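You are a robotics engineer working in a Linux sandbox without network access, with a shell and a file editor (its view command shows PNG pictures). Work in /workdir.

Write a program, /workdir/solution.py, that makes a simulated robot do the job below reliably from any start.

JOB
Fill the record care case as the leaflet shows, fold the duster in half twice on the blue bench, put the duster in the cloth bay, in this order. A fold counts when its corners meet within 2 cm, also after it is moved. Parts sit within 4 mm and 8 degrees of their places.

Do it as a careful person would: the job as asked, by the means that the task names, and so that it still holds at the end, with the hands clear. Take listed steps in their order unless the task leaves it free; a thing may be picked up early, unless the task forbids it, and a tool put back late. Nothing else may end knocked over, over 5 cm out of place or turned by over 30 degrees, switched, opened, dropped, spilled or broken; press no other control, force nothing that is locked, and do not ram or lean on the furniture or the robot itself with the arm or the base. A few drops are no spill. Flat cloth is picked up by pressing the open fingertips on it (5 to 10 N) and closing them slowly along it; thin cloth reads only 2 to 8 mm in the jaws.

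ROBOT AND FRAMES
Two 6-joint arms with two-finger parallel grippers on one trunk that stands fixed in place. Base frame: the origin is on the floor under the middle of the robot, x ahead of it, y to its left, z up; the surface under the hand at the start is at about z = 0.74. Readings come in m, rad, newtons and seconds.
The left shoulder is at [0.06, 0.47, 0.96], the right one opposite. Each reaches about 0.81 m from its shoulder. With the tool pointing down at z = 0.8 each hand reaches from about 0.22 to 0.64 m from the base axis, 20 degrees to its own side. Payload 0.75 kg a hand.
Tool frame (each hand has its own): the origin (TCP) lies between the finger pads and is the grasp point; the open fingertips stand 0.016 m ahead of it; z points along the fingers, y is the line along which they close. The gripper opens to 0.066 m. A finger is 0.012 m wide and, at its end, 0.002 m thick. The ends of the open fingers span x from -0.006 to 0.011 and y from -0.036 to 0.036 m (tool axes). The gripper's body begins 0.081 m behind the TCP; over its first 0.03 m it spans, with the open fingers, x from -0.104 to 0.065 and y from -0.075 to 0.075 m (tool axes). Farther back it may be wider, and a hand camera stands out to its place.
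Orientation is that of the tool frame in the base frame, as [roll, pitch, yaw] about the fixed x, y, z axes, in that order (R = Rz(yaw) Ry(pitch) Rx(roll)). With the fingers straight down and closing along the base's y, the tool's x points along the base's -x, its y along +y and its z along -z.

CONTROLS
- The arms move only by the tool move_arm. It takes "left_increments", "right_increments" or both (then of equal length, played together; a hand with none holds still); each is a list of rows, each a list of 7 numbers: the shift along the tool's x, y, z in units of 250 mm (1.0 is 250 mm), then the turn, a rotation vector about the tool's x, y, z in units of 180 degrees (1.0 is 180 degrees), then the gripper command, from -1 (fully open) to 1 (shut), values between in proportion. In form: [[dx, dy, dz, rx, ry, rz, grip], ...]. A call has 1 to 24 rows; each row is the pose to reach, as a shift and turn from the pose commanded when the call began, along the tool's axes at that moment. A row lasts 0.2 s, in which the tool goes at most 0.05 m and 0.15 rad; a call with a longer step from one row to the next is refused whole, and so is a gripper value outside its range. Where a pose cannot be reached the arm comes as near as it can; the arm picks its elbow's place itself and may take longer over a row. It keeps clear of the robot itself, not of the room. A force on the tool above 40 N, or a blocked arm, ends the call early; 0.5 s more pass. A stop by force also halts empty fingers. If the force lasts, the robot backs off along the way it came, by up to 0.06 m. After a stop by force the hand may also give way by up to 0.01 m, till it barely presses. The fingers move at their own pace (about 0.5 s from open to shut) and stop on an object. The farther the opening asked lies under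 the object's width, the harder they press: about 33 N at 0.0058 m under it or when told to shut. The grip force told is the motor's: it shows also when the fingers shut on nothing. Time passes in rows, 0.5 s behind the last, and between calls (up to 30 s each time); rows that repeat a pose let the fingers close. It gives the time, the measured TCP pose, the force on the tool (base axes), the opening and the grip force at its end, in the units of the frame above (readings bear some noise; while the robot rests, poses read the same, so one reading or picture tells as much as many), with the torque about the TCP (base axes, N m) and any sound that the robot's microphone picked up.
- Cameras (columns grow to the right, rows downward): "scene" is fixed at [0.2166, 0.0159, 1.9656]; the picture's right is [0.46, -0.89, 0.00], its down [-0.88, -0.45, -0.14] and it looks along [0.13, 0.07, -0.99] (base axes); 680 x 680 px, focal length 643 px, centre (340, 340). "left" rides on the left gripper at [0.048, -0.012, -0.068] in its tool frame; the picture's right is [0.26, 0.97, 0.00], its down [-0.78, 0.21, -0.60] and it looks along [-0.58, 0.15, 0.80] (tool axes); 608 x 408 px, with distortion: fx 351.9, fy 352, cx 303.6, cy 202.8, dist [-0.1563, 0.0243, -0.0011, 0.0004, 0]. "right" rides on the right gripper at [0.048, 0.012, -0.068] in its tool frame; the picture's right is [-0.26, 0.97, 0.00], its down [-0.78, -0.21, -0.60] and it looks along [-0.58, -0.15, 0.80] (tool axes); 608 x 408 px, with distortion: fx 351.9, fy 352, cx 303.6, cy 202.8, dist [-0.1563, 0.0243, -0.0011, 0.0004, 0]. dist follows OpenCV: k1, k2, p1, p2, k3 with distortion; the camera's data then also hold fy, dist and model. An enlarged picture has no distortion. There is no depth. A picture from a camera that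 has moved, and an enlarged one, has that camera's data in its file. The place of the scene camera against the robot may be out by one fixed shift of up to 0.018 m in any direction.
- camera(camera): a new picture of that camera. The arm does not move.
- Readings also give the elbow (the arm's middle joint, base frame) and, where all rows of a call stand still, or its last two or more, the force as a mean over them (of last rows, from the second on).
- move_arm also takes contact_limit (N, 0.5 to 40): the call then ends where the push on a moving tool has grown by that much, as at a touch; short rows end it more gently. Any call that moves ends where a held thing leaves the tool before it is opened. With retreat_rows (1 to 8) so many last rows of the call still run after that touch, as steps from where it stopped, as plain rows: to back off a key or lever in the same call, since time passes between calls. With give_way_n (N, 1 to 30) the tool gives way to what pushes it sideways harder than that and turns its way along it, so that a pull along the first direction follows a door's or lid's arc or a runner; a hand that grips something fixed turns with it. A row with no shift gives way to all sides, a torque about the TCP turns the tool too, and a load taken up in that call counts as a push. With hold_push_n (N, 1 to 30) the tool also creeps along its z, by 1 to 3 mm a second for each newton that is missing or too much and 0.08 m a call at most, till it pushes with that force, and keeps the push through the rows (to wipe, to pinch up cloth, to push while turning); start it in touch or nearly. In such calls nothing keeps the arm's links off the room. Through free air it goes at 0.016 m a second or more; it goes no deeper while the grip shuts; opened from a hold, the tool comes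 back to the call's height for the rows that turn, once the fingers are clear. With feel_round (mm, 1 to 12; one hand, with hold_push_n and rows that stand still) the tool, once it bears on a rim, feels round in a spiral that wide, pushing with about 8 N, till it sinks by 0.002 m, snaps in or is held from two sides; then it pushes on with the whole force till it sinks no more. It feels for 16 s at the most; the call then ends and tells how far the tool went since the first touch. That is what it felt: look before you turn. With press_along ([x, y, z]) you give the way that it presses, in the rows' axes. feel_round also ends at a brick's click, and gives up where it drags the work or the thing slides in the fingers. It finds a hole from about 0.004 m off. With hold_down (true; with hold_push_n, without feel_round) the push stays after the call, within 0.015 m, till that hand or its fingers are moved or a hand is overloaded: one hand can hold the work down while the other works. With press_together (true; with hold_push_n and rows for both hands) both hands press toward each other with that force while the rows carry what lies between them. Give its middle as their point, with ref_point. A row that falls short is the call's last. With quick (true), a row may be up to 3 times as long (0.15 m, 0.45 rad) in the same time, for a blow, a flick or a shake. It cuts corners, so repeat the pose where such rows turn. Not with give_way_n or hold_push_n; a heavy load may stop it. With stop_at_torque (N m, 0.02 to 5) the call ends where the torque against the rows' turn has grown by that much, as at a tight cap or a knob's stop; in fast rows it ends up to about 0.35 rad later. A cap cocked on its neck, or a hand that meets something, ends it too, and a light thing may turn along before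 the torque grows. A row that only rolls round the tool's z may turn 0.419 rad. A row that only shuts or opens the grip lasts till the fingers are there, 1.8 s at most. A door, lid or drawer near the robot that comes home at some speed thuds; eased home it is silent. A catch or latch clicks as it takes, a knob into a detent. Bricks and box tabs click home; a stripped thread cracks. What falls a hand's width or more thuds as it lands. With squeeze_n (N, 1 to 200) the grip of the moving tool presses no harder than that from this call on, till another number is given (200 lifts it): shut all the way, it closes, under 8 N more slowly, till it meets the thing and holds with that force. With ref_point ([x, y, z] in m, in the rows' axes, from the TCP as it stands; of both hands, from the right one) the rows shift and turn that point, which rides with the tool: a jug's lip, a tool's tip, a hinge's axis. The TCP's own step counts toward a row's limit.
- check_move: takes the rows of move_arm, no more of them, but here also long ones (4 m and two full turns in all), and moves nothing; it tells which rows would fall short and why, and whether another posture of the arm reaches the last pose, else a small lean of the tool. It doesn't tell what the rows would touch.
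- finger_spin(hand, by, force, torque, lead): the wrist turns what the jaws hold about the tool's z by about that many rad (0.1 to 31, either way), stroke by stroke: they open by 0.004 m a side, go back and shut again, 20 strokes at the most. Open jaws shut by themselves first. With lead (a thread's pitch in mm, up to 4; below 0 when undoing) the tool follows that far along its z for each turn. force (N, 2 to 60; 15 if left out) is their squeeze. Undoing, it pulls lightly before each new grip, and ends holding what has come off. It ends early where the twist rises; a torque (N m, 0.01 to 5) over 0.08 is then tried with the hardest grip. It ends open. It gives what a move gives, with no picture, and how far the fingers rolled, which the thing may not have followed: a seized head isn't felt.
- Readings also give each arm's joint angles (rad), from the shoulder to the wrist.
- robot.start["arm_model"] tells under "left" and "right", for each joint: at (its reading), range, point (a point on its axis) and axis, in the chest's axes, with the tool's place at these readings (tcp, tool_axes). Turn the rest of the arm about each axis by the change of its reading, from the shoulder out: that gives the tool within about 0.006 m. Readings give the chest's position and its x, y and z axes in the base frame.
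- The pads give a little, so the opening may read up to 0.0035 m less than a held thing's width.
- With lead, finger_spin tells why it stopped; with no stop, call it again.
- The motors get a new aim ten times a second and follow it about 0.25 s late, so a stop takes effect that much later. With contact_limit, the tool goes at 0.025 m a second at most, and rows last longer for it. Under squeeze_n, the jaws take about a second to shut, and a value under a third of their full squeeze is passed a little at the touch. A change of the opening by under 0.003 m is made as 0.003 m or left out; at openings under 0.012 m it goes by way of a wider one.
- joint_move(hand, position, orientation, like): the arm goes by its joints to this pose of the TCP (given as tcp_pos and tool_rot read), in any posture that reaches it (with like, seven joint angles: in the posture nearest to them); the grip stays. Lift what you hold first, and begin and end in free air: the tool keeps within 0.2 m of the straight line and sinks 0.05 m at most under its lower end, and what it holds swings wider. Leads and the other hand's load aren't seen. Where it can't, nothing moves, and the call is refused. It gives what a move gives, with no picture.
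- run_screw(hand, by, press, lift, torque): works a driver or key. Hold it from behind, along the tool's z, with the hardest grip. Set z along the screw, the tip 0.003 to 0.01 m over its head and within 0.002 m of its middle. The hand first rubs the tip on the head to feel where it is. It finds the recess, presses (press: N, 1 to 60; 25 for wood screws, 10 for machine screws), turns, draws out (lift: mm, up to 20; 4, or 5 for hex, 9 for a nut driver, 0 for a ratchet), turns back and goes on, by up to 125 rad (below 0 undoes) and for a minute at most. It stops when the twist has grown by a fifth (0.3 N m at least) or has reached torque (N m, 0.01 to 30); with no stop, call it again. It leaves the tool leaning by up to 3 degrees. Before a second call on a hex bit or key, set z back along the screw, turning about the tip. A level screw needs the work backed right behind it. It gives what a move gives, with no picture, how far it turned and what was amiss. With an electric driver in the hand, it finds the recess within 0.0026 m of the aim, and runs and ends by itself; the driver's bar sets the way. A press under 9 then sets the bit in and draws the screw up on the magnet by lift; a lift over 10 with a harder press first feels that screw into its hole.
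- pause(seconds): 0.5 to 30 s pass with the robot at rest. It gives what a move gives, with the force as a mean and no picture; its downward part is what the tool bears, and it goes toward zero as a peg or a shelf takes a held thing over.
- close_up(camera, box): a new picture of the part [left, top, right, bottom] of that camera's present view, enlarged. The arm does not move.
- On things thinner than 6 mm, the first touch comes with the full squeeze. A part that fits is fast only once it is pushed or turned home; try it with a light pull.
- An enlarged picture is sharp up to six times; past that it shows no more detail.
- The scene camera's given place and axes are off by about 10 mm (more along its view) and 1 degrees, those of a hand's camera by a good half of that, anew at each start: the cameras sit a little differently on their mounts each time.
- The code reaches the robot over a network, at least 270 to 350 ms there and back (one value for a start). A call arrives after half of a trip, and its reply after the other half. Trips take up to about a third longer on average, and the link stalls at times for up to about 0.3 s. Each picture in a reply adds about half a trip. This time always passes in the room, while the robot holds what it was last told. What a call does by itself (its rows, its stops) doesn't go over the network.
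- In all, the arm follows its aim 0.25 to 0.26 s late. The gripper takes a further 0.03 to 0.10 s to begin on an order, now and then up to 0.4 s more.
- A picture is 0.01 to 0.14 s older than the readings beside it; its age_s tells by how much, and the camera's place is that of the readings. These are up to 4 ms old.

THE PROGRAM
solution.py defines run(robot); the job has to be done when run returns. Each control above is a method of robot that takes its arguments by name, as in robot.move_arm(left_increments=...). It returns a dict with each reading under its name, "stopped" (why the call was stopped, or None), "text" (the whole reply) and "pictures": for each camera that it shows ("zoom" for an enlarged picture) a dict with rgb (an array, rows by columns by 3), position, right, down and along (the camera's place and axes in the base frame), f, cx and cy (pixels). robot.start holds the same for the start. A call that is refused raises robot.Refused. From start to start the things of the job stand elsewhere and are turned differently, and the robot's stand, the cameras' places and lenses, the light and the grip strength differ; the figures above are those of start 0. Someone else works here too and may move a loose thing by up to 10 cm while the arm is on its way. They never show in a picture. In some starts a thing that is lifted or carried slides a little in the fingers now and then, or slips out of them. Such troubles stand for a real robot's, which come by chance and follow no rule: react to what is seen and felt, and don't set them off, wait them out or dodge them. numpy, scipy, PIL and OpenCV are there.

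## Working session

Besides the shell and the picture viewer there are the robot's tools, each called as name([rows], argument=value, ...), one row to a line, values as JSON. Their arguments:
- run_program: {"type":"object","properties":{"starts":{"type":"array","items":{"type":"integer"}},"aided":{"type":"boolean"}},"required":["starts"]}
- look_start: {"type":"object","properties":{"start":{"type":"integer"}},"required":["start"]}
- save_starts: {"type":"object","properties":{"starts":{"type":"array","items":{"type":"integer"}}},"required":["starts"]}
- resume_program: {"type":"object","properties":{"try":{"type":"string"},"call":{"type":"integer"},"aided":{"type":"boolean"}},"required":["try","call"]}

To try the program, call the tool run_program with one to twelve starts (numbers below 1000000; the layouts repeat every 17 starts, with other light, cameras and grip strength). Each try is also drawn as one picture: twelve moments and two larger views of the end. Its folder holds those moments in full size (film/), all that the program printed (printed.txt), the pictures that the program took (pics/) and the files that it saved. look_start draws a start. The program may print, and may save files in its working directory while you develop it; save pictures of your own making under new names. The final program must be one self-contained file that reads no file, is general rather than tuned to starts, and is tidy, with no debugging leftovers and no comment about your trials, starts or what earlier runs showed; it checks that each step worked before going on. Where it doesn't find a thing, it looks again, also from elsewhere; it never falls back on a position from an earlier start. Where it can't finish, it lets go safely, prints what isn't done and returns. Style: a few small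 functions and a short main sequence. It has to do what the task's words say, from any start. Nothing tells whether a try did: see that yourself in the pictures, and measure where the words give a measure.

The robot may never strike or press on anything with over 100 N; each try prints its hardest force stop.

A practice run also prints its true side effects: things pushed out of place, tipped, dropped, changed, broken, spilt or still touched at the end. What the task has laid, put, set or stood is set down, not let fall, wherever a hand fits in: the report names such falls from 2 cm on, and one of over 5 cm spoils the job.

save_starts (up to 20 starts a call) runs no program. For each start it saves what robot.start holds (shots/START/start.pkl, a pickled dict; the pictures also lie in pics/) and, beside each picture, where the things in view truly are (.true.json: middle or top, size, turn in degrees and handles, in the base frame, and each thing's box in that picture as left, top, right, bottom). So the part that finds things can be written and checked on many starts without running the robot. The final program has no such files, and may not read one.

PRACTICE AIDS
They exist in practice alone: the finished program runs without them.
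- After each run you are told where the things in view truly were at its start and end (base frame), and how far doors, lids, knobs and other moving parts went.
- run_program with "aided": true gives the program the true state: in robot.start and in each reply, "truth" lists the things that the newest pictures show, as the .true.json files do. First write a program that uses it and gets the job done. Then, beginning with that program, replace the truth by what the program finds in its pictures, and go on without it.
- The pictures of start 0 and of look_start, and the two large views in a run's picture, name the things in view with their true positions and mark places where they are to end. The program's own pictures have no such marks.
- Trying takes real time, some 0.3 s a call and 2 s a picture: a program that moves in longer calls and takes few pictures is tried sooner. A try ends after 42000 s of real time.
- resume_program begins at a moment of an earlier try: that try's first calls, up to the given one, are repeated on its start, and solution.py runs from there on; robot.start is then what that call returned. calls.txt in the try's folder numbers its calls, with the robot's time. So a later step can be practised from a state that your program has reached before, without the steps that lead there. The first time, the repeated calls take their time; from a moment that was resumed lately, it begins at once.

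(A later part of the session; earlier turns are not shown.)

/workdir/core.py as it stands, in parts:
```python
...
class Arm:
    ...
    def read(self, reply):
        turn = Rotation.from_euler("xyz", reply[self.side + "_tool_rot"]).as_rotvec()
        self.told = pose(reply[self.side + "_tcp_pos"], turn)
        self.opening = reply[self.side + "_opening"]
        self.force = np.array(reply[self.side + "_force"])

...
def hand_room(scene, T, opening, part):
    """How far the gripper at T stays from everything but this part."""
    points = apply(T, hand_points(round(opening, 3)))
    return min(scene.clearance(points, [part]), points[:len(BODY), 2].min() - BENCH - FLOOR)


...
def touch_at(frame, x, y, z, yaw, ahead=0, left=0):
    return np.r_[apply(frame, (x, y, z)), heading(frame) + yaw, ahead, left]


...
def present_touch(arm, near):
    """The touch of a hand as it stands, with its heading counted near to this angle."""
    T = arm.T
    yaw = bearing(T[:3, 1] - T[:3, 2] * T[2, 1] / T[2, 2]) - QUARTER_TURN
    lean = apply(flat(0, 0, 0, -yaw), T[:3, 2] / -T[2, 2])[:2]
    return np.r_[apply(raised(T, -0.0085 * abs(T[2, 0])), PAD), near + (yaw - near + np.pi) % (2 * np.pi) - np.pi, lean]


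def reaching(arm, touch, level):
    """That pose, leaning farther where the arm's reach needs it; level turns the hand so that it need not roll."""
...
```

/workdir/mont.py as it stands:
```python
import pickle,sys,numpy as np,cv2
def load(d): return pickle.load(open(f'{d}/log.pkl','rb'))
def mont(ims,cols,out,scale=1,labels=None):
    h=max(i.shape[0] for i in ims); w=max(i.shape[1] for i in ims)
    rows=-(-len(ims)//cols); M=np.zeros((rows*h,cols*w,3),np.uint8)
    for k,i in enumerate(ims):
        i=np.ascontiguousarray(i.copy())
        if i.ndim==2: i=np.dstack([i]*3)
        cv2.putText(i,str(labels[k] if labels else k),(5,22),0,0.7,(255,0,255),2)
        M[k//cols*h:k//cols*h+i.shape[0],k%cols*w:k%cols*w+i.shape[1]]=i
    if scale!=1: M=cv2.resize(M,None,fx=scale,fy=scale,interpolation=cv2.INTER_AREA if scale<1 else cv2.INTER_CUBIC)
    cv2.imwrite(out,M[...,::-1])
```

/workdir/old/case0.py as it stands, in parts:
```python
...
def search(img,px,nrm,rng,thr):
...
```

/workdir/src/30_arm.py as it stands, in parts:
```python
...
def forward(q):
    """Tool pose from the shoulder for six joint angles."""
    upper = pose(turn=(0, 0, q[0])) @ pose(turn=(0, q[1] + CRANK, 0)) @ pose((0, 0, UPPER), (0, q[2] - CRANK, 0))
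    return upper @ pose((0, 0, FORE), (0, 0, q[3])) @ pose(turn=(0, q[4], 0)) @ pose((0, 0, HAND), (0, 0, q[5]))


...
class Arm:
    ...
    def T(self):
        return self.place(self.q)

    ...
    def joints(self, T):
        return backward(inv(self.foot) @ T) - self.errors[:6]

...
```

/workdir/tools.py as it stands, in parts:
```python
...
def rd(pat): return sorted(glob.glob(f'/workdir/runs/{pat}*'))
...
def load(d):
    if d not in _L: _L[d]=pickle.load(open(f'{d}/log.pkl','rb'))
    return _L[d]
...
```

```bash
cd /workdir; cat > t95.py <<'E'
import sys,glob,re,numpy as np
rows=[]
for r in sys.argv[1:]:
  for d in sorted(glob.glob('runs/%s_*'%r)):
    try: t=open(d+'/notes.txt').read()
    except: continue
    for m in re.finditer(r'PEEK shut (\[.*?\]) far (\S+) (\S+) near (\S+) (\S+) (\S+)',t):
        prev=re.findall(r'TRUE released (\S+)',t[:m.start()])
        nx=re.search(r'TRUE released (\S+) d \[(.*?)\]',t[m.end():])
        if not prev or not nx: continue
        s=np.array(eval(prev[-1])); e=np.array(eval(nx.group(1))); spread=max(map(int,nx.group(2).split()))
        arms,f,fo,n,no=map(eval,m.groups()[:5]); f,fo,n,no=map(np.array,(f,fo,n,no))
        if spread>200: spread=-1
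        rows.append((spread,'%-14s %3d open %s Tfar %s Bfar %s Tnear %s Bnear %s | off %s %s | end %s'%(d[5:].replace('start',''),spread,[a[1] for a in arms],f-s[0,:2],f+fo-s[3,:2],n-s[1,:2],n+no-s[2,:2],fo,no,str((e[[0,3,1],:2]-e[2,:2]).tolist()).replace(' ','') if spread>0 else '')))
rows.sort()
print(len(rows)); print('\n'.join(r[1] for r in rows if r[0]>12 or r[0]<0)); print(); print('\n'.join(r[1] for r in [r for r in rows if 0<r[0]<=12][::5]))
E
python3 t95.py 164 165 169 170 175 176 179
```

```text
93
169_157         -1 open [2.2, 1.9] Tfar [-15  -4] Bfar [-13  -6] Tnear [25 11] Bnear [14  8] | off [10 -9] [-9 -2] | end 
169_157         -1 open [2.3, 2.0] Tfar [-17  -2] Bfar [-14  -8] Tnear [19 -2] Bnear [18  2] | off [ 12 -15] [-4  0] | end 
169_157         -1 open [2.4, 1.9] Tfar [-16  -5] Bfar [ -8 -11] Tnear [20  5] Bnear [18  3] | off [ 8 -8] [-1  1] | end 
170_1905        -1 open [2.1, 1.8] Tfar [-17  -4] Bfar [ -8 -10] Tnear [28  5] Bnear [15  0] | off [ 11 -10] [-12  -2] | end 
170_1905        -1 open [2.1, 2.1] Tfar [-24   5] Bfar [-16  -2] Tnear [33  9] Bnear [11  6] | off [ 16 -15] [-24  -9] | end 
170_1905        -1 open [2.8, 2.4] Tfar [-23   0] Bfar [-21   1] Tnear [ 14 -17] Bnear [ 15 -13] | off [ 14 -13] [-15  -6] | end 
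170_1962        -1 open [2.7, 2.0] Tfar [-16 -20] Bfar [-11 -22] Tnear [21  4] Bnear [18  6] | off [ 4 -3] [-5  0] | end 
170_1962        -1 open [2.7, 2.2] Tfar [-15  -8] Bfar [-12 -10] Tnear [22  4] Bnear [20  4] | off [ 2 -3] [-5 -2] | end 
170_1962        -1 open [2.8, 2.0] Tfar [-13  -5] Bfar [-12  -6] Tnear [25  8] Bnear [24  9] | off [ 0 -1] [-4 -2] | end 
179_2041        -1 open [2.5, 2.1] Tfar [-12 -17] Bfar [-11 -15] Tnear [23  4] Bnear [19  2] | off [ 4 -2] [-3 -1] | end 
179_2041        -1 open [2.7, 2.1] Tfar [-14  -8] Bfar [-13  -8] Tnear [28 -2] Bnear [19 -2] | off [1 0] [-11  -2] | end 
179_2041        -1 open [3.4, 1.7] Tfar [-17  -1] Bfar [-15  -2] Tnear [20  0] Bnear [17 -2] | off [ 4 -5] [-2  0] | end 
179_223         -1 open [2.0, 2.0] Tfar [-17  -3] Bfar [-16  -2] Tnear [23  4] Bnear [18  4] | off [ 2 -2] [-5 -1] | end 
179_223         -1 open [2.4, 1.7] Tfar [-10 -18] Bfar [ -7 -19] Tnear [16 -3] Bnear [13 -4] | off [ 5 -2] [-6 -2] | end 
164_1840        14 open [2.4, 2.2] Tfar [-18 -15] Bfar [-16 -13] Tnear [18  2] Bnear [15  0] | off [ 3 -1] [-2 -1] | end [[13,-2],[0,-8],[0,-2]]
169_210         16 open [2.0, 3.2] Tfar [-15 -12] Bfar [-16 -11] Tnear [39 14] Bnear [26 10] | off [ 1 -1] [-13  -2] | end [[6,0],[4,-1],[15,4]]
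164_1874        17 open [2.1, 1.9] Tfar [-19 -18] Bfar [-15 -17] Tnear [23  4] Bnear [19  4] | off [ 4 -1] [-4  1] | end [[17,-4],[1,-10],[2,-2]]
165_1908        17 open [2.0, 3.1] Tfar [-19  -3] Bfar [-18  -1] Tnear [35  7] Bnear [22  4] | off [ 2 -2] [-12  -2] | end [[4,-1],[0,-4],[15,4]]
164_1877        19 open [2.6, 3.0] Tfar [-17 -19] Bfar [-14 -18] Tnear [40 12] Bnear [24  7] | off [ 2 -1] [-18  -5] | end [[8,-11],[0,-10],[12,5]]
179_2042        39 open [2.2, 4.1] Tfar [-20 -15] Bfar [-19 -15] Tnear [15  9] Bnear [15 11] | off [-1 -1] [-2  0] | end [[4,-32],[1,-39],[3,0]]
169_215         51 open [2.5, 3.0] Tfar [-37  12] Bfar [-17   1] Tnear [18  2] Bnear [18  2] | off [ 21 -12] [0 2] | end [[43,22],[3,4],[-1,-3]]
164_1871        89 open [3.5, 2.0] Tfar [-14  -8] Bfar [-10  -9] Tnear [22  3] Bnear [21  2] | off [ 5 -2] [0 2] | end [[40,59],[-1,-18],[41,60]]
179_223        100 open [3.7, 2.4] Tfar [-14  -4] Bfar [-12  -5] Tnear [22  7] Bnear [18  5] | off [0 1] [-7 -6] | end [[42,90],[1,-1],[43,83]]
176_2013       104 open [2.1, 2.0] Tfar [-16  -3] Bfar [-15  -3] Tnear [20  1] Bnear [20  7] | off [-2  0] [-5 -2] | end [[-46,52],[13,-8],[-73,50]]
165_1905       179 open [3.8, 1.8] Tfar [-16  -3] Bfar [-7 -9] Tnear [36  9] Bnear [22  5] | off [10 -8] [-13  -2] | end [[26,84],[84,7],[-74,92]]

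165_1910         3 open [2.6, 3.5] Tfar [-11  -7] Bfar [-10  -7] Tnear [22  5] Bnear [20  5] | off [ 0 -1] [-3 -2] | end [[2,1],[1,0],[1,0]]
179_2047         3 open [3.4, 4.2] Tfar [-13  -9] Bfar [-12  -8] Tnear [21  5] Bnear [21  5] | off [ 0 -1] [-1  0] | end [[1,0],[0,0],[0,-1]]
175_1980         4 open [3.4, 3.4] Tfar [-15  -6] Bfar [-14  -5] Tnear [21  5] Bnear [19  4] | off [0 0] [-2  0] | end [[2,1],[1,0],[1,-1]]
176_1861         4 open [3.2, 3.1] Tfar [-11  -8] Bfar [-11  -6] Tnear [27  4] Bnear [25  4] | off [0 0] [-2  1] | end [[3,2],[0,0],[2,-1]]
165_1871         5 open [4.7, 3.1] Tfar [-15 -13] Bfar [-13 -12] Tnear [22  1] Bnear [21  2] | off [1 0] [-1  1] | end [[3,-4],[-1,-5],[0,-2]]
165_1895         5 open [3.8, 2.9] Tfar [-15  -4] Bfar [-15  -3] Tnear [21  5] Bnear [19  5] | off [ 1 -1] [-2  0] | end [[3,2],[1,1],[0,-2]]
170_1959         5 open [3.7, 3.5] Tfar [-14  -8] Bfar [-13  -8] Tnear [21  6] Bnear [20  7] | off [ 0 -1] [-3  0] | end [[2,0],[1,-1],[-1,-3]]
176_1871         5 open [2.3, 3.1] Tfar [-17  -2] Bfar [-16  -2] Tnear [19  1] Bnear [18  2] | off [ 2 -1] [0 3] | end [[4,-1],[0,-4],[1,-2]]
165_1893         6 open [3.2, 3.2] Tfar [-15  -5] Bfar [-13  -5] Tnear [20  3] Bnear [20  7] | off [-1 -1] [-4 -2] | end [[3,3],[1,0],[0,-2]]
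170_1961         6 open [4.0, 2.9] Tfar [-10  -8] Bfar [-9 -8] Tnear [25  7] Bnear [25  8] | off [-1  0] [-4 -2] | end [[5,3],[0,-1],[1,-1]]
179_2043         6 open [2.6, 4.8] Tfar [-14  -7] Bfar [-13  -7] Tnear [20  2] Bnear [19  3] | off [-1 -1] [-3 -1] | end [[4,3],[0,-2],[1,0]]
176_157          7 open [2.3, 3.5] Tfar [-17  -8] Bfar [-18  -6] Tnear [18  5] Bnear [18  5] | off [ 1 -1] [0 3] | end [[6,2],[0,-2],[2,-2]]
164_1889         8 open [2.9, 3.8] Tfar [-17  -4] Bfar [-17  -3] Tnear [18  0] Bnear [17 -1] | off [ 0 -1] [-2  1] | end [[4,3],[2,0],[0,-3]]
179_2044         9 open [2.9, 3.1] Tfar [-18  -2] Bfar [-18  -1] Tnear [17  3] Bnear [17  4] | off [-1  0] [-2 -1] | end [[4,6],[2,2],[0,-1]]
```

```bash
cd /workdir; cat e89.py; for s in 2041 223; do sed -n '/LIFTED/,$p' runs/179_start$s/notes.txt | grep -E "see l|slide|RETRY|TRUE|PEEK shut" | cut -c1-190; done; python3 - <<'E'
import glob,os
for r in ('177','204','211','212'):
    out=[]
    for d in sorted(glob.glob('runs/%s_*'%r)):
        fs=sorted((int(os.path.basename(f).split('_')[0]),os.path.basename(f).split('_')[1][0]) for f in glob.glob(d+'/pics/*.png'))
        out.append((d[-3:],sum(1 for a,b in zip(fs,fs[1:]) if a[1]=='s' and b[1]=='l' and b[0]==a[0]+1)))
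    print(r,[o for o in out if o[1]!=1])
E
```

```text
def side_look(S,L,point,label='',turn=0,tilt=0.6):
    L.grip=OPEN; T=tool(point+(-0.045*np.sin(turn),0.045*np.cos(turn),0.012),-QUARTER_TURN+turn,tilt)@pose(-PAD); travel(S,L,T); v=L.look()
    p=v.project(point+(0,0,0.008)); w=0.03*352/np.linalg.norm(point-v.T[:3,3])*1.15
    box=np.clip(np.r_[p-(w,w*0.67),p+(w,w*0.67)],0,[608,408,608,408]).round().astype(int).tolist(); S.robot.close_up(camera='left',box=box); note('SIDE',label,box)
def _ruck(S,t,o,p):
    N[0]+=2; k=variant(len(RV)); v=RV[k]; R,L=t; o=np.array(o); p=np.array(p)
    t[L][1]-=v.get('inset',0); o[1]=v.get('w',o[1]); p[1]=v.get('F',p[1]); t[L][0]+=v.get('x',0)
    v.get('act',ruck)(S,t,o,p); brief(S,'wave')
    T,g=L.T,L.grip; c=truth_corners(S.robot,S); side_look(S,L,np.r_[c[:2,:2].mean(0),BENCH],'v%d'%k,0.25); L.grip=g; travel(S,L,T); S.latest=overview(S)
TWO_LAYERS[0]=TWO_LAYERS[0]._replace(action=_ruck)
def _hang(r,routes,*a):
    S=SC and SC[-1]
    if N[0] and len(routes)==2 and min(a.T[2,3] for a in routes)>BENCH+0.1:
        R,L=routes; c=truth_corners(S.robot,S)*1000; h={a:present_touch(a,1.57)[:3]*1000 for a in (L,R)}
        u=unit(h[L]-h[R]); s=(c-h[R])@u; d=np.linalg.norm(c-h[R]-s[:,None]*u,axis=1); P=np.c_[s,d]
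        note('HANG',str(P.round().astype(int).tolist()).replace(' ',''),'spread %d'%np.linalg.norm(P[:,None]-P,axis=-1).max(),'o %.1f/%.1f'%(R.opening*1000,L.opening*1000)); raise Unfinished('enough')
wrap('carry',_hang)
_fold=fold
def fold(S,L,R,c,way):
    return _fold(S,L,R,c,way._replace(thickness=0))
LUMP=0.02
[352 884] TRUE released [[180,375,2],[-118,368,2],[-117,370,1],[182,371,1]] d [298 297   5   2 300 299] top 0.75
[359 902] see l [[-115,222],[186,225],[183,375],[-118,371]] spans [[300,300],[148,150]] off [[-3,0],[0,-3],[1,-1],[-1,-4]]
[392 959] PEEK shut [('r', 3.4, -2), ('l', 1.7, -1)] far [163,374] [4,-5] near [-98,368] [-2,0] 0.765
[392 959] RETRY cloth Retry('the left jaws have missed a layer, or hold a lump') [0.0017, 0.0034]
[404 989] TRUE released [[165,373,2],[-100,366,2],[-103,367,1],[169,369,1]] d [265 268   6   3 269 272] top 0.767
[411 1007] see l [[-98,219],[171,223],[169,373],[-102,367]] spans [[269,271],[148,150]] off [[-4,0],[2,-1],[-1,0],[0,-4]]
[411 1007] slide ['[120,298,0]', '[-50,294,0]'] -> [148,298,0] 0.02
[427 1053] TRUE released [[192,371,2],[-101,364,2],[-100,365,1],[195,367,1]] d [293 292   5   2 296 295] top 0.75
[434 1071] see l [[-101,216],[197,223],[197,370],[-101,365]] spans [[299,297],[149,147]] off [[-5,1],[0,-1],[1,0],[-2,-3]]
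[463 1120] PEEK shut [('r', 2.5, 0), ('l', 2.1, 0)] far [180,354] [4,-2] near [-78,368] [-3,-1] 0.766
[463 1120] RETRY cloth Retry('the left jaws have missed a layer, or hold a lump') [0.0021, 0.0025]
[475 1150] TRUE released [[183,353,2],[-82,365,2],[-84,365,1],[188,350,1]] d [265 267   6   2 270 272] top 0.766
[482 1168] see l [[-86,218],[169,213],[191,357],[-84,368]] spans [[255,275],[150,146]] off [[-7,-4],[2,-3],[0,-3],[-2,-7]]
[482 1168] slide ['[130,292,0]', '[-35,292,0]'] -> [172,291,0] -0.02
[498 1215] TRUE released [[216,351,2],[-76,364,2],[-78,362,1],[216,351,1]] d [292 294   1   3 292 294] top 0.751
[505 1232] see l [[-91,216],[202,212],[220,353],[-78,362]] spans [[293,299],[146,142]] off [[-4,-2],[2,2],[0,0],[-4,-2]]
[534 1285] PEEK shut [('r', 2.7, 0), ('l', 2.1, -2)] far [202,343] [1,0] near [-48,362] [-11,-2] 0.767
[534 1285] RETRY cloth Retry('the left jaws have missed a layer, or hold a lump') [0.0021, 0.0027]
[546 1316] TRUE released [[203,345,2],[-53,361,2],[-64,359,1],[204,345,1]] d [256 267   1  11 257 268] top 0.767
[553 1333] see l [[-72,211],[188,204],[207,347],[-64,359]] spans [[260,271],[148,144]] off [[-4,-2],[11,2],[0,0],[-3,-2]]
[553 1333] slide ['[148,282,0]', '[-18,282,0]'] -> [185,281,0] -0.03
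[569 1380] TRUE released [[231,342,2],[-56,357,2],[-63,355,1],[228,341,1]] d [287 294   3   7 284 291] top 0.752
[576 1397] see l [[-75,207],[216,202],[235,343],[-64,356]] spans [[291,298],[149,142]] off [[-4,-1],[8,1],[1,-1],[-7,-2]]
[576 1397] slide ['[176,279,0]', '[-19,278,0]'] -> [182,279,0] -0.03
[592 1444] TRUE released [[234,338,2],[-57,356,1],[-62,353,1],[231,337,1]] d [292 296   3   6 289 293] top 0.75
[599 1461] see l [[-75,207],[220,199],[238,340],[-63,354]] spans [[295,301],[148,142]] off [[-4,-2],[6,2],[1,-1],[-7,-3]]
[342 831] TRUE released [[180,375,2],[-118,369,2],[-118,368,1],[181,372,1]] d [298 298   3   1 299 299] top 0.753
[349 848] see l [[-117,221],[184,227],[181,376],[-120,370]] spans [[301,301],[148,149]] off [[-1,-1],[2,-1],[2,-2],[0,-4]]
[380 897] PEEK shut [('r', 2.0, -2), ('l', 2.0, -2)] far [163,372] [2,-2] near [-95,373] [-5,-1] 0.77
[380 897] RETRY cloth Retry('the left jaws have missed a layer, or hold a lump') [0.002, 0.002]
[392 930] TRUE released [[163,372,2],[-97,372,2],[-101,372,1],[165,370,1]] d [260 264   3   4 262 266] top 0.769
[399 948] see l [[-101,223],[164,223],[165,372],[-102,372]] spans [[265,267],[149,148]] off [[-2,0],[5,0],[1,0],[0,-2]]
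[399 948] slide ['[114,298,0]', '[-52,298,0]'] -> [147,298,0] -0.01
[415 993] TRUE released [[191,372,2],[-99,371,2],[-102,370,1],[193,371,1]] d [290 293   2   3 292 295] top 0.752
[422 1011] see l [[-103,220],[195,224],[192,371],[-103,369]] spans [[297,296],[149,147]] off [[-1,1],[4,1],[1,0],[1,0]]
[450 1060] PEEK shut [('r', 2.4, 0), ('l', 1.7, -1)] far [181,354] [5,-2] near [-83,368] [-6,-2] 0.767
[450 1060] RETRY cloth Retry('the left jaws have missed a layer, or hold a lump') [0.0017, 0.0024]
[462 1090] TRUE released [[182,354,2],[-85,365,2],[-91,364,1],[187,353,1]] d [267 273   5   6 272 278] top 0.767
[469 1107] see l [[-86,216],[168,221],[188,361],[-92,368]] spans [[253,280],[152,142]] off [[-6,-7],[7,-3],[1,-4],[-1,-8]]
[469 1107] slide ['[128,298,0]', '[-39,294,0]'] -> [172,298,0] -0.02
[485 1153] TRUE released [[217,350,2],[-77,361,1],[-80,357,1],[215,352,1]] d [294 297   3   5 292 295] top 0.751
[492 1170] see l [[-91,213],[201,218],[218,355],[-82,359]] spans [[292,300],[146,138]] off [[-1,-5],[5,2],[2,-2],[-3,-3]]
[520 1220] PEEK shut [('r', 3.7, -3), ('l', 2.4, -1)] far [203,346] [0,1] near [-55,368] [-7,-6] 0.771
[536 1272] TRUE released [[-130,371,1],[-129,364,2],[-172,281,-4],[-171,280,-5]] d [  7  99 100  94  94   2] top 0.766
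177 [('222', 0)]
204 [('230', 3), ('237', 2), ('241', 2)]
211 []
212 [('256', 2), ('263', 2)]
```

```bash
cd /workdir; cat > ls2.py <<'E'
# ls2.py RUN... : the left camera's views of the strip before each try of the second fold
import sys
from tools import *
ims=[];lab=[]
for a in sys.argv[1:]:
  for d in rd(a):
    fs=sorted(glob.glob(d+'/pics/*_left.png'),key=lambda f:int(os.path.basename(f).split('_')[0])); got=[]
    for f in fs[len(fs)//4:]:
        m=json.load(open(f[:-3]+'json'))
        if m['position'][2]<1.05: continue
        im=cv2.imread(f)[...,::-1].astype(float); y=((im[...,0]+im[...,1])/2>2.2*im[...,2]+8).astype(np.uint8)
        n,l,st,_=cv2.connectedComponentsWithStats(y)
        if n<2: continue
        k=1+st[1:,4].argmax(); (cx,cy),(w,h),ang=cv2.minAreaRect(np.argwhere(l==k)[:,::-1].astype(np.float32))
        if st[k,4]<8000 or max(w,h)<1.5*min(w,h): continue
        M=cv2.getRotationMatrix2D((cx,cy),ang+(90 if w>h else 0),400/max(w,h)); M[:,2]+=(130-cx,220-cy)
        got.append((cv2.warpAffine(im.astype(np.uint8),M,(260,440),flags=cv2.INTER_CUBIC),d.split('start')[-1]+':'+os.path.basename(f)[:3]))
    for g in got[:3]: ims.append(g[0]); lab.append(g[1])
mont(ims,6,'v/a.png',labels=lab,scale=1)
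E
python3 ls2.py 179_start2041 179_start223 204_start230 212_start256 204_start241 212_start263
```

```text
(no output)
```

View /workdir/v/a.png

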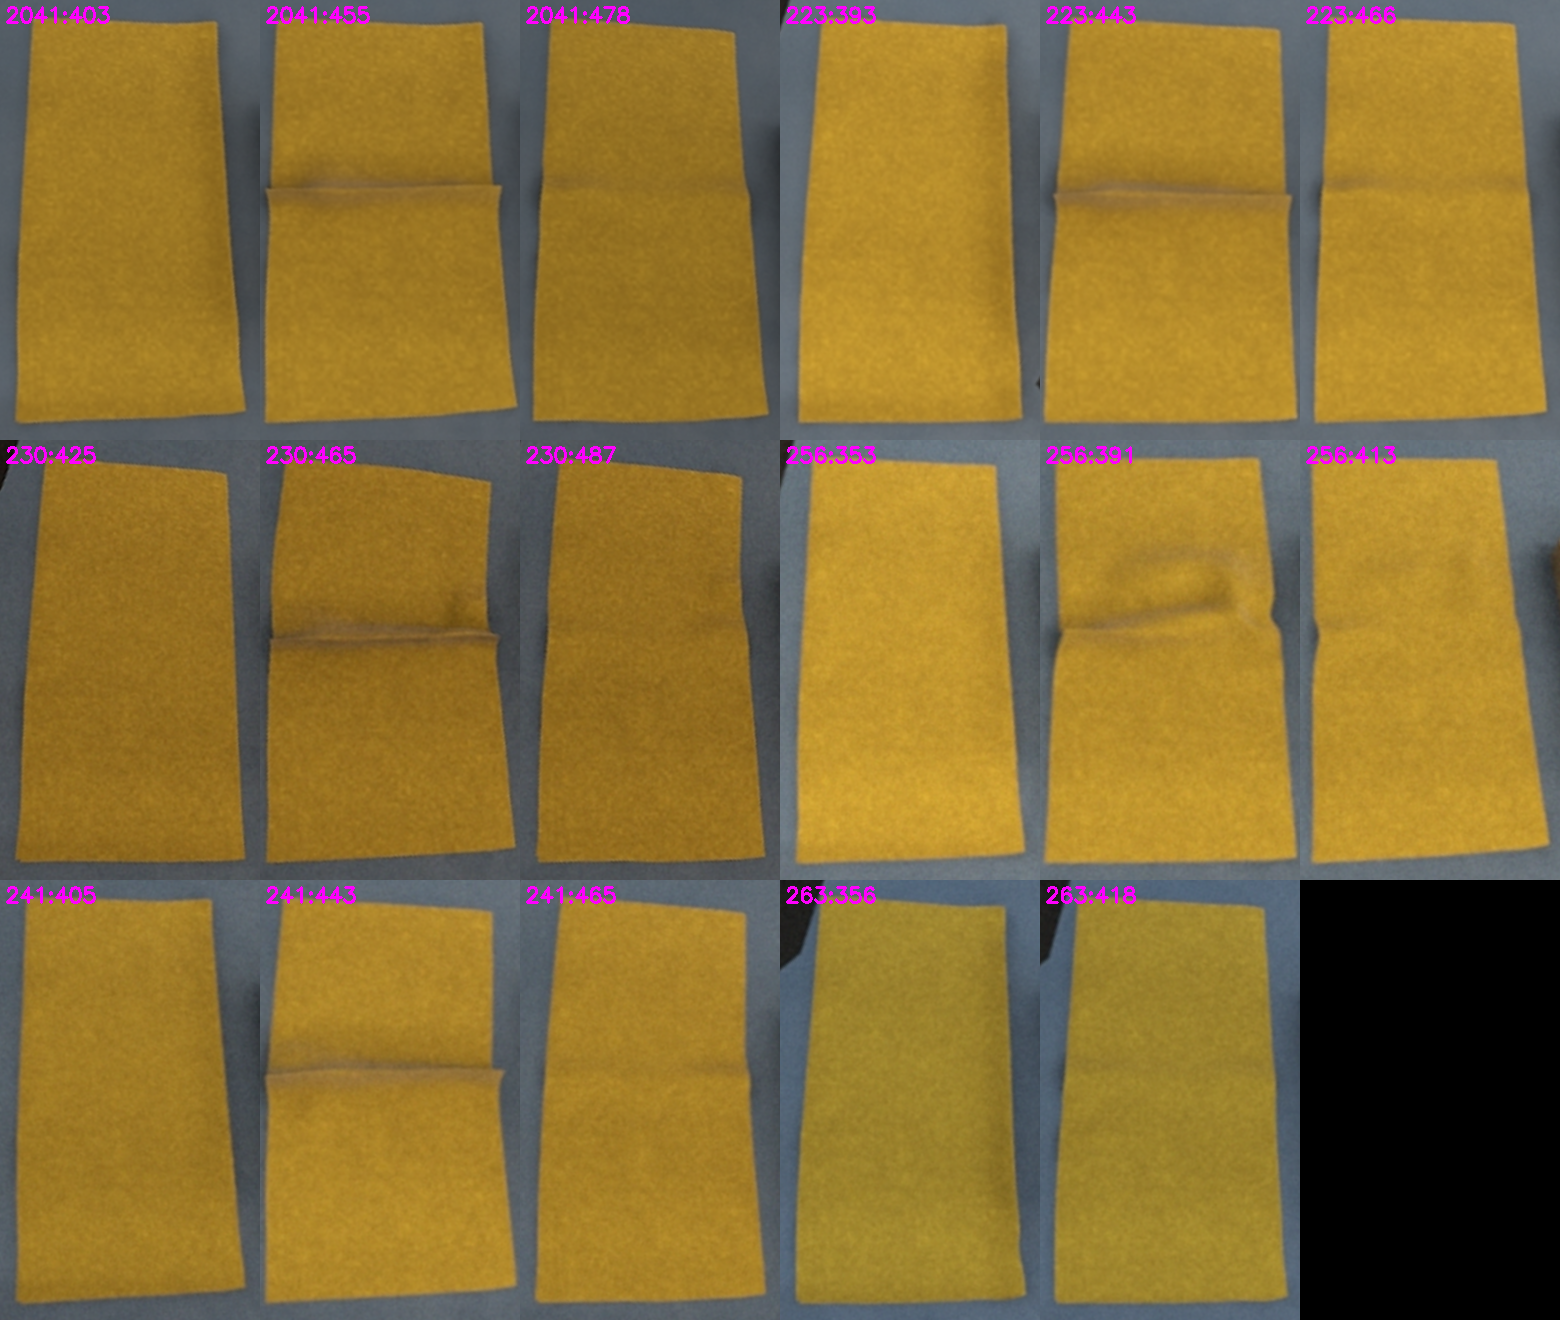

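```bash
cd /workdir; cat > t96.py <<'E'
from t93 import *
for a,x,l in ((L,0.155,0),(L,0.175,0),(R,-0.09,0.1),(R,-0.11,0.1)):
  for lv in (True,False):
    t=touch_at(case,x,0.232,0,0,l,0.05); T=reaching(a,t,lv); a.told=a.shoulder@forward(a.joints(T)); print(a.side,x,lv,present_touch(a,0).round(2),'roll',T[2,1].round(2),'room',hand_room(S,T,0.03,None).round(3),np.degrees(a.joints(T)).round())
E
python3 t96.py; for s in 1905 1962; do sed -n '/LIFTED/,$p' runs/170_start$s/notes.txt | grep -E "see l|slide|RETRY|TRUE|PEEK shut" | cut -c1-160 | head -8; done; cat e77.py e76s.py f4.py; grep -n "def resumed" -A12 dev.py; grep -l "fold_twice" e[4-9]*.py; cat src/30_arm.py | sed -n 1,260p
```

```text
left 0.155 True [ 0.55  0.06  0.74 -0.2   0.3   0.05] roll 0.05 room 0.014 [-41.  65.  41.  10.  62. -35.]
left 0.155 False [ 0.55  0.06  0.74 -0.    0.22 -0.1 ] roll -0.09 room 0.021 [-39.  65.  41.   2.  62. -40.]
left 0.175 True [ 0.57  0.06  0.74 -0.25  0.38  0.05] roll 0.04 room 0.02 [-40.  66.  40.  12.  58. -33.]
left 0.175 False [ 0.57  0.06  0.74 -0.    0.3  -0.14] roll -0.13 room 0.028 [-38.  65.  42.   3.  56. -39.]
right -0.09 True [ 0.31  0.06  0.74 -0.    0.1   0.05] roll 0.05 room 0.011 [66. 64. 42. -3. 70. 67.]
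right -0.09 False [ 0.31  0.06  0.74 -0.    0.1   0.05] roll 0.05 room 0.011 [66. 64. 42. -3. 70. 67.]
right -0.11 True [ 0.29  0.06  0.74 -0.    0.1   0.05] roll 0.05 room 0.011 [67. 62. 47. -3. 68. 69.]
right -0.11 False [ 0.29  0.06  0.74 -0.    0.1   0.05] roll 0.05 room 0.011 [67. 62. 47. -3. 68. 69.]
[113 259] TRUE released [[184,368,2],[-114,368,1],[-113,371,1],[186,364,1]] d [298 297   5   3 300 299] top 0.749
[120 277] see l [[-114,223],[184,219],[185,367],[-113,371]] spans [[298,298],[148,148]] off [[-1,1],[-1,-3],[0,0],[1,-3]]
[166 346] PEEK shut [('r', 2.1, -2), ('l', 1.8, -1)] far [167,364] [11,-10] near [-86,373] [-12,-2] 0.766
[166 346] RETRY cloth Retry('the left jaws have missed a layer, or hold a lump') [0.0018, 0.0021]
[178 375] TRUE released [[168,364,2],[-88,373,2],[-100,371,1],[179,354,1]] d [256 268  15  12 268 280] top 0.766
[185 393] see l [[-101,225],[163,213],[178,362],[-100,371]] spans [[265,278],[146,149]] off [[-10,2],[12,2],[0,0],[1,-8]]
[185 393] slide ['[121,292,0]', '[-51,297,0]'] -> [153,291,0] -0.03
[201 440] TRUE released [[197,359,2],[-90,372,1],[-92,366,1],[205,351,1]] d [287 289  11   6 296 297] top 0.754
[108 273] TRUE released [[186,556,2],[-112,554,1],[-114,552,1],[185,555,1]] d [298 300   2   3 297 299] top 0.752
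[115 290] see l [[-113,408],[187,407],[189,556],[-115,557]] spans [[300,303],[149,149]] off [[-3,0],[3,-3],[1,-5],[-4,-1]]
[159 358] PEEK shut [('r', 2.7, 0), ('l', 2.0, 0)] far [170,536] [4,-3] near [-91,558] [-5,0] 0.766
[159 358] RETRY cloth Retry('the left jaws have missed a layer, or hold a lump') [0.002, 0.0027]
[171 388] TRUE released [[172,537,2],[-93,559,2],[-97,558,1],[176,534,1]] d [266 270   5   4 270 274] top 0.767
[178 405] see l [[-101,412],[154,397],[178,539],[-96,563]] spans [[256,276],[151,143]] off [[-6,-2],[4,-4],[0,-5],[-2,-5]]
[178 405] slide ['[117,476,0]', '[-49,486,0]'] -> [158,473,0] -0.06
[194 452] TRUE released [[208,528,2],[-86,558,1],[-89,555,1],[207,528,1]] d [296 298   1   4 295 297] top 0.752

GOOD=TWO_LAYERS[1]
def _ruck(S,t,o,p):
    if N[0]==2: raise Unfinished('enough')
    N[0]+=1; TWO_LAYERS[1]=GOOD._replace(action=_pinch2,**(VARIANTS[variant(len(VARIANTS))] if N[0]==1 else {})); ruck(S,t,o,p); brief(S,'wave',*t)
def _pinch2(S,t,o,p):
    pinch(S,t,o,p); brief(S,'shut',*t)
    if N[0]==1: raise Retry('made up')
    if not 0.0024<list(t)[1].opening<0.006: raise Unfinished('enough')
TWO_LAYERS[0]=TWO_LAYERS[0]._replace(action=_ruck)
VARIANTS=[dict(nearer=(0.0015,0.003),openings=(0.028,0.022),pushes=(22,12))]*2+[dict(nearer=(0.0005,-0.002),openings=(0.036,0.036),pushes=(22,8))]

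def _f(r,*a):
    if N[0]: raise Unfinished('enough')
wrap('fold',_f)
# stage-2 experiments, resumed at the wave or before it
def strip(robot):
    pat=which(robot); S,L,R=packed(robot,pat,False); D=pickle.load(open('/workdir/runs/%s/log.pkl'%pat,'rb')); C=D['keep']['corners']
    t=open('/workdir/runs/%s/notes.txt'%pat).read(); import re
    t=t[:t.index('VARIANT')]; seen=np.array(eval(re.findall(r'see l (\S+)',t)[-1]))/1000
    S.c0=np.array(eval(re.findall(r'TRUE released (\S+)',t)[-1])); SC.append(S); S.latest=overview(S); S.pat=pat
    return S,L,R,apply(S.case,lift(seen,0))
def state(S,L,R,label):
    L.look(); c=apply(inv(S.case),truth_corners(S.robot,S))*1000; d=(c-S.c0)[:,0]; t=present_touch(L,1.57)
    note('ST %s o %.1f/%.1f top %.0f+%.0f bot %.0f+%.0f h%.0f tip x %.1f z %.1f F %.0f'%(label,R.opening*1000,L.opening*1000,-d[0],d[1],-d[3],d[2],thing(S.robot,'duster')['top_z']*1000-740,apply(inv(S.case),t[:3])[0]*1000-S.c0[:,0].mean(),(t[2]-BENCH)*1000,L.force[2]))
def crest(L,touch,far):
    view,frame,cell=L.look(),flat(*touch[:4]),0.00025
    outs,asides=np.arange(0,0.016,cell),np.arange(-0.011,0.011,cell)
    points=apply(frame,lift(grid(outs,asides),0.018)).reshape(len(outs),len(asides),3)
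    juts=cell*(view.tints(view.project(points))[...,1]<-0.45).sum(0)
    a=np.average(asides,weights=np.maximum(juts-juts.max()+0.001,0))
    return np.r_[apply(frame,(max(juts.max()-0.011,-0.003),a-far,0)),touch[3:]]
def hang(S,L,R):
    carry({a:[present_touch(a,1.57)+(0,0,0.15,0,0,0)] for a in (R,L)}); L.look(); S.robot.camera(camera='scene')
    c=truth_corners(S.robot,S)*1000; h={a:present_touch(a,1.57)[:3]*1000 for a in (L,R)}
    u=unit(h[L]-h[R]); s=(c-h[R])@u; d=np.linalg.norm(c-h[R]-s[:,None]*u,axis=1); P=np.c_[s,d]
    note('HANG',str(P.round().astype(int).tolist()).replace(' ',''),'spread %d'%np.linalg.norm(P[:,None]-P,axis=-1).max(),'o %.1f/%.1f'%(R.opening*1000,L.opening*1000))
duster_moved=lambda S: False
def second(S,L,R,corners,w=0.028,F=20,far=0.0003,inset=0,z=0,steps=10,track=False,lean=None,up=False):
    t=line_ends(S,L,R,corners,SECOND_FOLD,TWO_LAYERS[1]); t[L]=crest(L,t[L],far)+(0,-inset,z,0,0,0); W=np.array([0.028,w])
    if lean is not None: t[L][4]=lean
    state(S,L,R,'wave'); aims=press(S,t,W,(22,F)); state(S,L,R,'down')
    for k in np.r_[1:steps+1,steps]:
        set_jaws(aims,W*(1-k/steps))
        if track: state(S,L,R,str(k))
    if not track: state(S,L,R,'shut')
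    carry({a:[present_touch(a,1.57)+(0,0,0.01,0,0,0)] for a in t},0.004); state(S,L,R,'END')
    if up: hang(S,L,R)
def second(S,L,R,corners,w=0.028,F=20,far=0.0003,inset=0,steps=1,creep=0,roll=0,drag=0,lean=None,both=False,yaw=0):
    t=line_ends(S,L,R,corners,SECOND_FOLD,TWO_LAYERS[1]); t[L]=crest(L,t[L],far)+(0,-inset,0,yaw,0,roll); W=np.array([0.028,w])
    if lean is not None: t[L][4]=lean
    aims=press(S,t,W,(22,F))
    way={a:(a.joints(reaching(a,t[a]+(0.01,0,0,0,0,0),True))-a.joints(reaching(a,t[a],True)))/0.01*(a is L or both) for a in t}
    if drag:
        with suppress(Retry): play({a:[aims[a]+way[a]*drag*s for s in (0.25,0.5,0.75,1,1)] for a in t})
        state(S,L,R,'dragged')
    for k in np.r_[1:steps+1,steps]/steps: set_jaws({a:aims[a]+way[a]*(drag+k*creep) for a in t},W*(1-k))
    state(S,L,R,'shut'); carry({a:[present_touch(a,1.57)+(0,0,0.01,0,0,0)] for a in t},0.004); hang(S,L,R)
50:def resumed(robot,pat):
51-    """arms and scene of an earlier try"""
52-    import glob
53-    D=pickle.load(open(sorted(glob.glob('/workdir/runs/%s*'%pat))[0]+'/log.pkl','rb')); now=robot.start
54-    robot.start={**D['start'],**now,'pictures':{s:robot.camera(camera=s)['pictures'][s] for s in ('left','right')}}; arms=[Arm(robot,s) for s in ('left','right')]
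55-    for a in arms: a.bench=KEEP[a.side+'_bench']=D['keep'].get(a.side+'_bench'); a.errors=KEEP[a.side]=D['keep'].get(a.side,np.zeros(18)); a.grip=0 if now[a.side+'_gripper_force']>5 else min(a.opening,OPEN)
56-    S=Scene.__new__(Scene); S.robot=robot; S.places={}; S.failed=[]; S.case=KEEP['case']=D['keep']['case']; v=D['views'][0]
57-    S.whole=View(dict(v['meta'],rgb=np.zeros((680,680,3),np.uint8))); VIEWS.pop(); S.whole.T=v['T']; KEEP['resumed']=pat; S.edge=S.case[0,3]-0.148
58-    for a in arms:
59-        last=[l for l in D['log'] if l['r'].get('clock')==now['clock']]
60-        a.aim=a.shoulder@forward(a.lead(a.q,0))
61-    return S,*arms
e44.py
e62.py
e63.py
e66.py
e67.py
e68.py
e69.py

# ---------------------------------------------------------------- the arms

UPPER, FORE, HAND, CRANK = np.hypot(0.05955, 0.3), 0.3, 0.1997, np.arctan2(0.05955, 0.3)
OPEN = 0.066
SAFE = BENCH + 0.16
GIVE = np.array([0, 3.7, 3, 6, 10, 0]) / 1000  # of the joints, in rad for a newton metre
ERROR_SIGMA = np.repeat([0.015, 0.05, 0.02, 0.02, 0.004, 0.007], 3)


def forward(q):
    """Tool pose from the shoulder for six joint angles."""
    upper = pose(turn=(0, 0, q[0])) @ pose(turn=(0, q[1] + CRANK, 0)) @ pose((0, 0, UPPER), (0, q[2] - CRANK, 0))
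    return upper @ pose((0, 0, FORE), (0, 0, q[3])) @ pose(turn=(0, q[4], 0)) @ pose((0, 0, HAND), (0, 0, q[5]))


def backward(T):
    """Joint angles for a tool pose from the shoulder; the elbow stays a little bent where it is out of reach."""
    wrist = T[:3, 3] - HAND * T[:3, 2]
    bend = np.arccos(np.clip((wrist @ wrist - UPPER ** 2 - FORE ** 2) / (2 * UPPER * FORE), -1, 0.96))
    waist = np.arctan2(wrist[1], wrist[0])
    lean = np.arctan2(np.hypot(*wrist[:2]), wrist[2]) - np.arctan2(FORE * np.sin(bend), UPPER + FORE * np.cos(bend))
    M = (pose(turn=(0, 0, waist)) @ pose(turn=(0, lean + bend, 0))).T @ T
    return np.array([waist, lean - CRANK, bend + CRANK, np.arctan2(M[1, 2], M[0, 2]),
                     np.arccos(np.clip(M[2, 2], -1, 1)), np.arctan2(M[2, 1], -M[2, 0])])


def moments(q, load):
    """Torque on the shoulder from the arm and its load, and on the elbow and the wrist from the load alone."""
    elbow = UPPER * np.sin(q[1] + CRANK)
    wrist, reach = elbow + FORE * np.sin(q[1] + q[2]), np.hypot(*forward(q)[:2, 3])
    return np.array([0, 8 * elbow + 7.9 * wrist + (3.4 + load) * reach, load * (reach - elbow), 0, load * (reach - wrist), 0])


def friction_lead(q, direction, load):
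    """How far the joints' aim has to lie from q to hold them there (direction 0) or to move them on (+-1)."""
    torque = moments(q, load)
    band = (3, 12.5, 7.5, 1.5, 4.5, 2.5) + torque * (0, 1.2, 0.5, 0, 2, 0)
    return band * direction / 1000 - GIVE * torque - (0, 0, 0.005, 0, 0, 0)


def sweep(start, end, pace=1.0):
    """A path on which all joints turn evenly."""
    count = int(np.abs((end - start) / (0.07, 0.1, 0.13, 0.12, 0.12, 0.12)).max() / pace) + 1
    return [start + (end - start) * (k + 1) / count for k in range(count)]


def finger_corners(opening, side):
    """Corners of the wedge that holds one finger, in the tool frame."""
    tip = grid((-0.006, 0.011), (0, 0.003), (0.016,))
    root = grid((-0.031, 0.035), (0, 0.032), (-0.052,))
    return (np.vstack([tip, root]) + (0, opening / 2, 0)) * (1, side, 1)


class Arm:
    """One arm, moved and read in the room frame."""

    def __init__(self, robot, side):
        self.robot, self.side = robot, side
        self.shoulder = pose(np.add(robot.start["arm_model"][side]["point"][1], robot.start["chest position"]))
        self.errors = np.zeros(18)  # joint offsets, then shift and turn of the arm's foot and of its camera
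        self.trim = np.zeros(6)  # what the joints need on top of their lead, as learnt at the present spot
        self.bench = None  # the bench's colour in its camera
        self.grip, self.load = OPEN, 0.0
        self.read(robot.start)
        self.aim, self.parking = self.told, self.q
        self.mount = inv(self.told) @ View(robot.start["pictures"][side]).told  # its camera in the tool frame, as told

    def read(self, reply):
        turn = Rotation.from_euler("xyz", reply[self.side + "_tool_rot"]).as_rotvec()
        self.told = pose(reply[self.side + "_tcp_pos"], turn)
        self.opening = reply[self.side + "_opening"]
        self.force = np.array(reply[self.side + "_force"])

    @property
    def q(self):
        return backward(inv(self.shoulder) @ self.told)

    @property
    def T(self):
        return self.place(self.q)

    @property
    def foot(self):
        """The shoulder's place in the room frame."""
        return self.shoulder @ pose(self.errors[6:9], self.errors[9:12])

    def place(self, q):
        return self.foot @ forward(q + self.errors[:6])

    def joints(self, T):
        return backward(inv(self.foot) @ T) - self.errors[:6]

    def reaches(self, T):
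        q = self.joints(T)
        return abs(q[0]) < 1.5 and -0.6 < q[1] < 1.19 and 0.55 < q[2] < 2.65 and abs(q[3]) < 1.7 and 0.3 < q[4] < 2.1 and abs(q[5]) < 2.9

    def eye(self, told):
        """True pose of the hand camera from the pose told with a picture."""
        q = backward(inv(self.shoulder) @ told @ inv(self.mount))
        return self.place(q) @ pose(self.errors[12:15], self.errors[15:]) @ self.mount

    def look(self):
        view = View(self.robot.camera(camera=self.side)["pictures"][self.side])
        self.told = view.told @ inv(self.mount)
        view.T, view.bench = self.eye(view.told), view.bench if self.bench is None else self.bench
        for side in (-1, 1):
            corners = finger_corners(self.opening, side)
            share = np.linspace(0, 1, 8)[:, None, None, None]
            points = (corners[:4, None] * (1 - share) + corners[None, 4:] * share).reshape(-1, 3)
            pixels = view.project(apply(self.T, points)).astype(np.int32)
            cv2.fillConvexPoly(view.hidden, cv2.convexHull(pixels), 1)
        return view

    def jump(self, T):
        """Go through free air by the robot's own planning, which also sets the aim anew."""
        self.aim = self.shoulder @ forward(self.joints(T))
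        angles = Rotation.from_matrix(self.aim[:3, :3]).as_euler("xyz")
        check([self], self.robot.joint_move(hand=self.side, position=self.aim[:3, 3].tolist(), orientation=angles.tolist()))

    def row(self, aim):
        return [*(twist(inv(self.aim) @ aim) / np.repeat([0.25, np.pi], 3)).tolist(), float(1 - 2 * self.grip / OPEN)]

    def lead(self, q, direction):
        return q + friction_lead(q, direction, self.load) + self.trim

    def leads(self, path, rest):
        """Joint aims that lead each joint along a path against its friction; at rest the lead is taken off."""
        steps = np.diff([self.q] + path, axis=0)
        steps += 0.3 * (path[-1] - self.q) * (len(path) < 9)
        aims = [self.lead(q, np.clip(step / 0.0008, -1, 1)) for q, step in zip(path, steps)]
        return aims + [aims[-1]] * 2 + [self.lead(path[-1], 0)] if rest else aims

    def follow(self, path, rest=True):
        play({self: self.leads(path, rest)})

    def line(self, start, goal, step):
        gap = twist(inv(start) @ goal)
        count = int(max(np.linalg.norm(gap[:3]) / step, np.linalg.norm(gap[3:]) / 0.11)) + 1
        return [self.joints(blend(start, goal, (k + 1) / count)) for k in range(count)]

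    def move(self, *goals, step=0.03, rest=True):
        """Go straight from pose to pose."""
        self.follow([q for leg in zip((self.T, *goals), goals) for q in self.line(*leg, step)], rest)

    def lower(self, start, goal, step=0.002):
        """Come from start to goal in one steady move, as small corrections stick and jump; gives what it is off."""
        self.follow(self.line(self.T, start, 0.008) + self.line(start, goal, step))
        return (self.T - goal)[:3, 3]

    def settle(self, start, goal, tolerance, tries=3):
        """Come down like that through free air, learning the joints' friction, till it ends near enough."""
        for _ in range(tries):
            off = self.lower(start, goal, 0.003)
            self.trim = self.trim + np.clip(0.6 * (self.joints(goal) - self.q), -0.006, 0.006)
            if np.linalg.norm(off * (1, 1, 0.6)) < tolerance:
                return

    def swing(self, goal):
        """Go to a pose high above the bench by turning all joints evenly."""
        self.follow(sweep(self.q, self.joints(goal)))

    def swing_aside(self):
        self.swing(self.place(self.parking))
        self.jump(self.place(self.parking))

    def stay(self, grips, **options):
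        """Keep the aim while the jaws go through these openings."""
        self.grip = grips[-1]
        rows = [[0.0] * 6 + [float(1 - 2 * grip / OPEN)] for grip in grips]
        check([self], self.robot.move_arm(**{self.side + "_increments": rows}, **options))


def check(arms, reply):
    """Take the readings of a call. One that ended early leaves the arms resting where they got to."""
    for arm in arms:
        arm.read(reply)
    if reply["stopped"] or "out of reach" in reply["text"]:
        for arm in arms:
            arm.aim = arm.shoulder @ forward(arm.lead(arm.q, 0))
        raise Retry(reply["stopped"] or "out of reach")


def play(aims):
    """Play each arm's list of joint aims as rows, all in step."""
    rows = {arm: [arm.aim] for arm in aims}
    for angles in zip(*aims.values()):
        legs = {arm: (rows[arm][-1], arm.shoulder @ forward(q)) for arm, q in zip(aims, angles)}
        steps = np.array([twist(inv(start) @ end) for start, end in legs.values()]).reshape(-1, 2, 3)
        count = int((np.linalg.norm(steps, axis=-1) / (0.047, 0.14)).max()) + 1
        for arm, leg in legs.items():
            rows[arm] += [blend(*leg, (k + 1) / count) for k in range(count)]
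    for first in range(1, max(map(len, rows.values()), default=0), 24):
        batch = {arm: poses[first:first + 24] for arm, poses in rows.items()}
        check(batch, arm.robot.move_arm(**{arm.side + "_increments": [arm.row(T) for T in batch[arm]] for arm in batch}))
        for arm in batch:
            arm.aim = batch[arm][-1]


def parkings(arm, eye):
    """Joint angles that keep the hand close by the robot's side, those first that hide least of the bench from this eye."""
    out, shoulder = np.sign(arm.shoulder[1, 3]), arm.shoulder[:3, 3]
    rays = unit(lift(grid(np.arange(0.28, 0.72, 0.02), np.arange(-0.55, 0.45, 0.02)), BENCH) - eye)

    def hiding(q):
        T = arm.place(q)
        elbow = shoulder + apply(pose(turn=(0, 0, q[0])) @ pose(turn=(0, q[1] + CRANK, 0)), (0, 0, UPPER))
        joints = [shoulder, elbow, apply(T, (0, 0, -HAND)), T[:3, 3]]
        links = np.linspace(joints[:-1], joints[1:], 8).reshape(-1, 3)
        return np.mean(np.linalg.norm(np.cross(rays[:, None], links - eye), axis=-1).min(1) < 0.055) + 0.02 * abs(q[0])

    return sorted([arm.joints(tool(shoulder + (ahead, 0.2 * out, 0.04), 0)) for ahead in np.linspace(0.2, -0.3, 5)], key=hiding)


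def viewpoints(arm, case, count):
    """Poses from which the hand camera sees the case, as unlike in their joint angles as can be."""
    mount, options = arm.mount[:3, 3], []
    middle, sight = apply(case, (0, -0.07, FOAM)), unit(np.array([-0.42, mount[1], 0.9]))
    for yaw, tilt, roll in product(np.radians(np.arange(-120, 121, 10)), np.arange(-0.45, 0.7, 0.18), (-0.35, 0, 0.35)):
        turned = tool((0, 0, 0), yaw, tilt) @ pose(turn=roll * sight)
        for distance in np.arange(0.22, 0.8, 0.06):
            T = pose(middle - apply(turned, mount + distance * sight)) @ turned
            if 0.25 < T[0, 3] < middle[0] + 0.1 and SAFE < T[2, 3] < SAFE + 0.2 and arm.reaches(T) and arm.joints(T)[4] < 1.9:
                options.append((distance + 0.1 * abs(tilt + 0.2), T))
    if len(options) < count:
        raise Unfinished("the %s hand has no view of the case" % arm.side)
    options.sort(key=lambda option: option[0])
    poses = [T for cost, T in options if cost < options[0][0] + 0.18]
    angles, chosen = np.array([arm.joints(T) for T in poses]) * (2, 3, 2, 1.5, 1.5, 0.6), [0]
    while len(chosen) < count:
        chosen.append(np.linalg.norm(angles[:, None] - angles[chosen], axis=-1).min(1).argmax())
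    order = [chosen.pop(0)]
    while chosen:
        order.append(chosen.pop(np.linalg.norm(angles[chosen] - angles[order[-1]], axis=1).argmin()))
    return [poses[k] for k in order]


def solve_errors(arm, case, sightings):
    """Set the arm's errors to those that best explain how its camera saw the case."""
    def misfit(errors):
        arm.errors = errors
        gaps = [root @ twist(inv(arm.eye(told) @ seen) @ case) for told, seen, root in sightings]
        return np.r_[np.ravel(gaps), errors / ERROR_SIGMA]

    arm.errors = least_squares(misfit, arm.errors, loss="soft_l1", f_scale=3, x_scale=ERROR_SIGMA, max_nfev=12).x


def sight_case(view, guess):
    """The case as the camera sees it, with the weight of that sighting; None if it is not found."""
    seen, share, information = fit_case(view, guess)
    if share < 0.7:
        return None
    spread = np.linalg.inv(information + np.eye(6)) + np.diag(np.repeat([1.5e-4, 4e-4], 3) ** 2)
    return view.told, inv(view.T) @ seen, np.linalg.cholesky(np.linalg.inv(spread)).T


def calibrate(arm, case, count=8):
    """Find the arm's errors from pictures of the case."""
    views, sightings, mounts = [], [], []
    for T in viewpoints(arm, case, count):
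```

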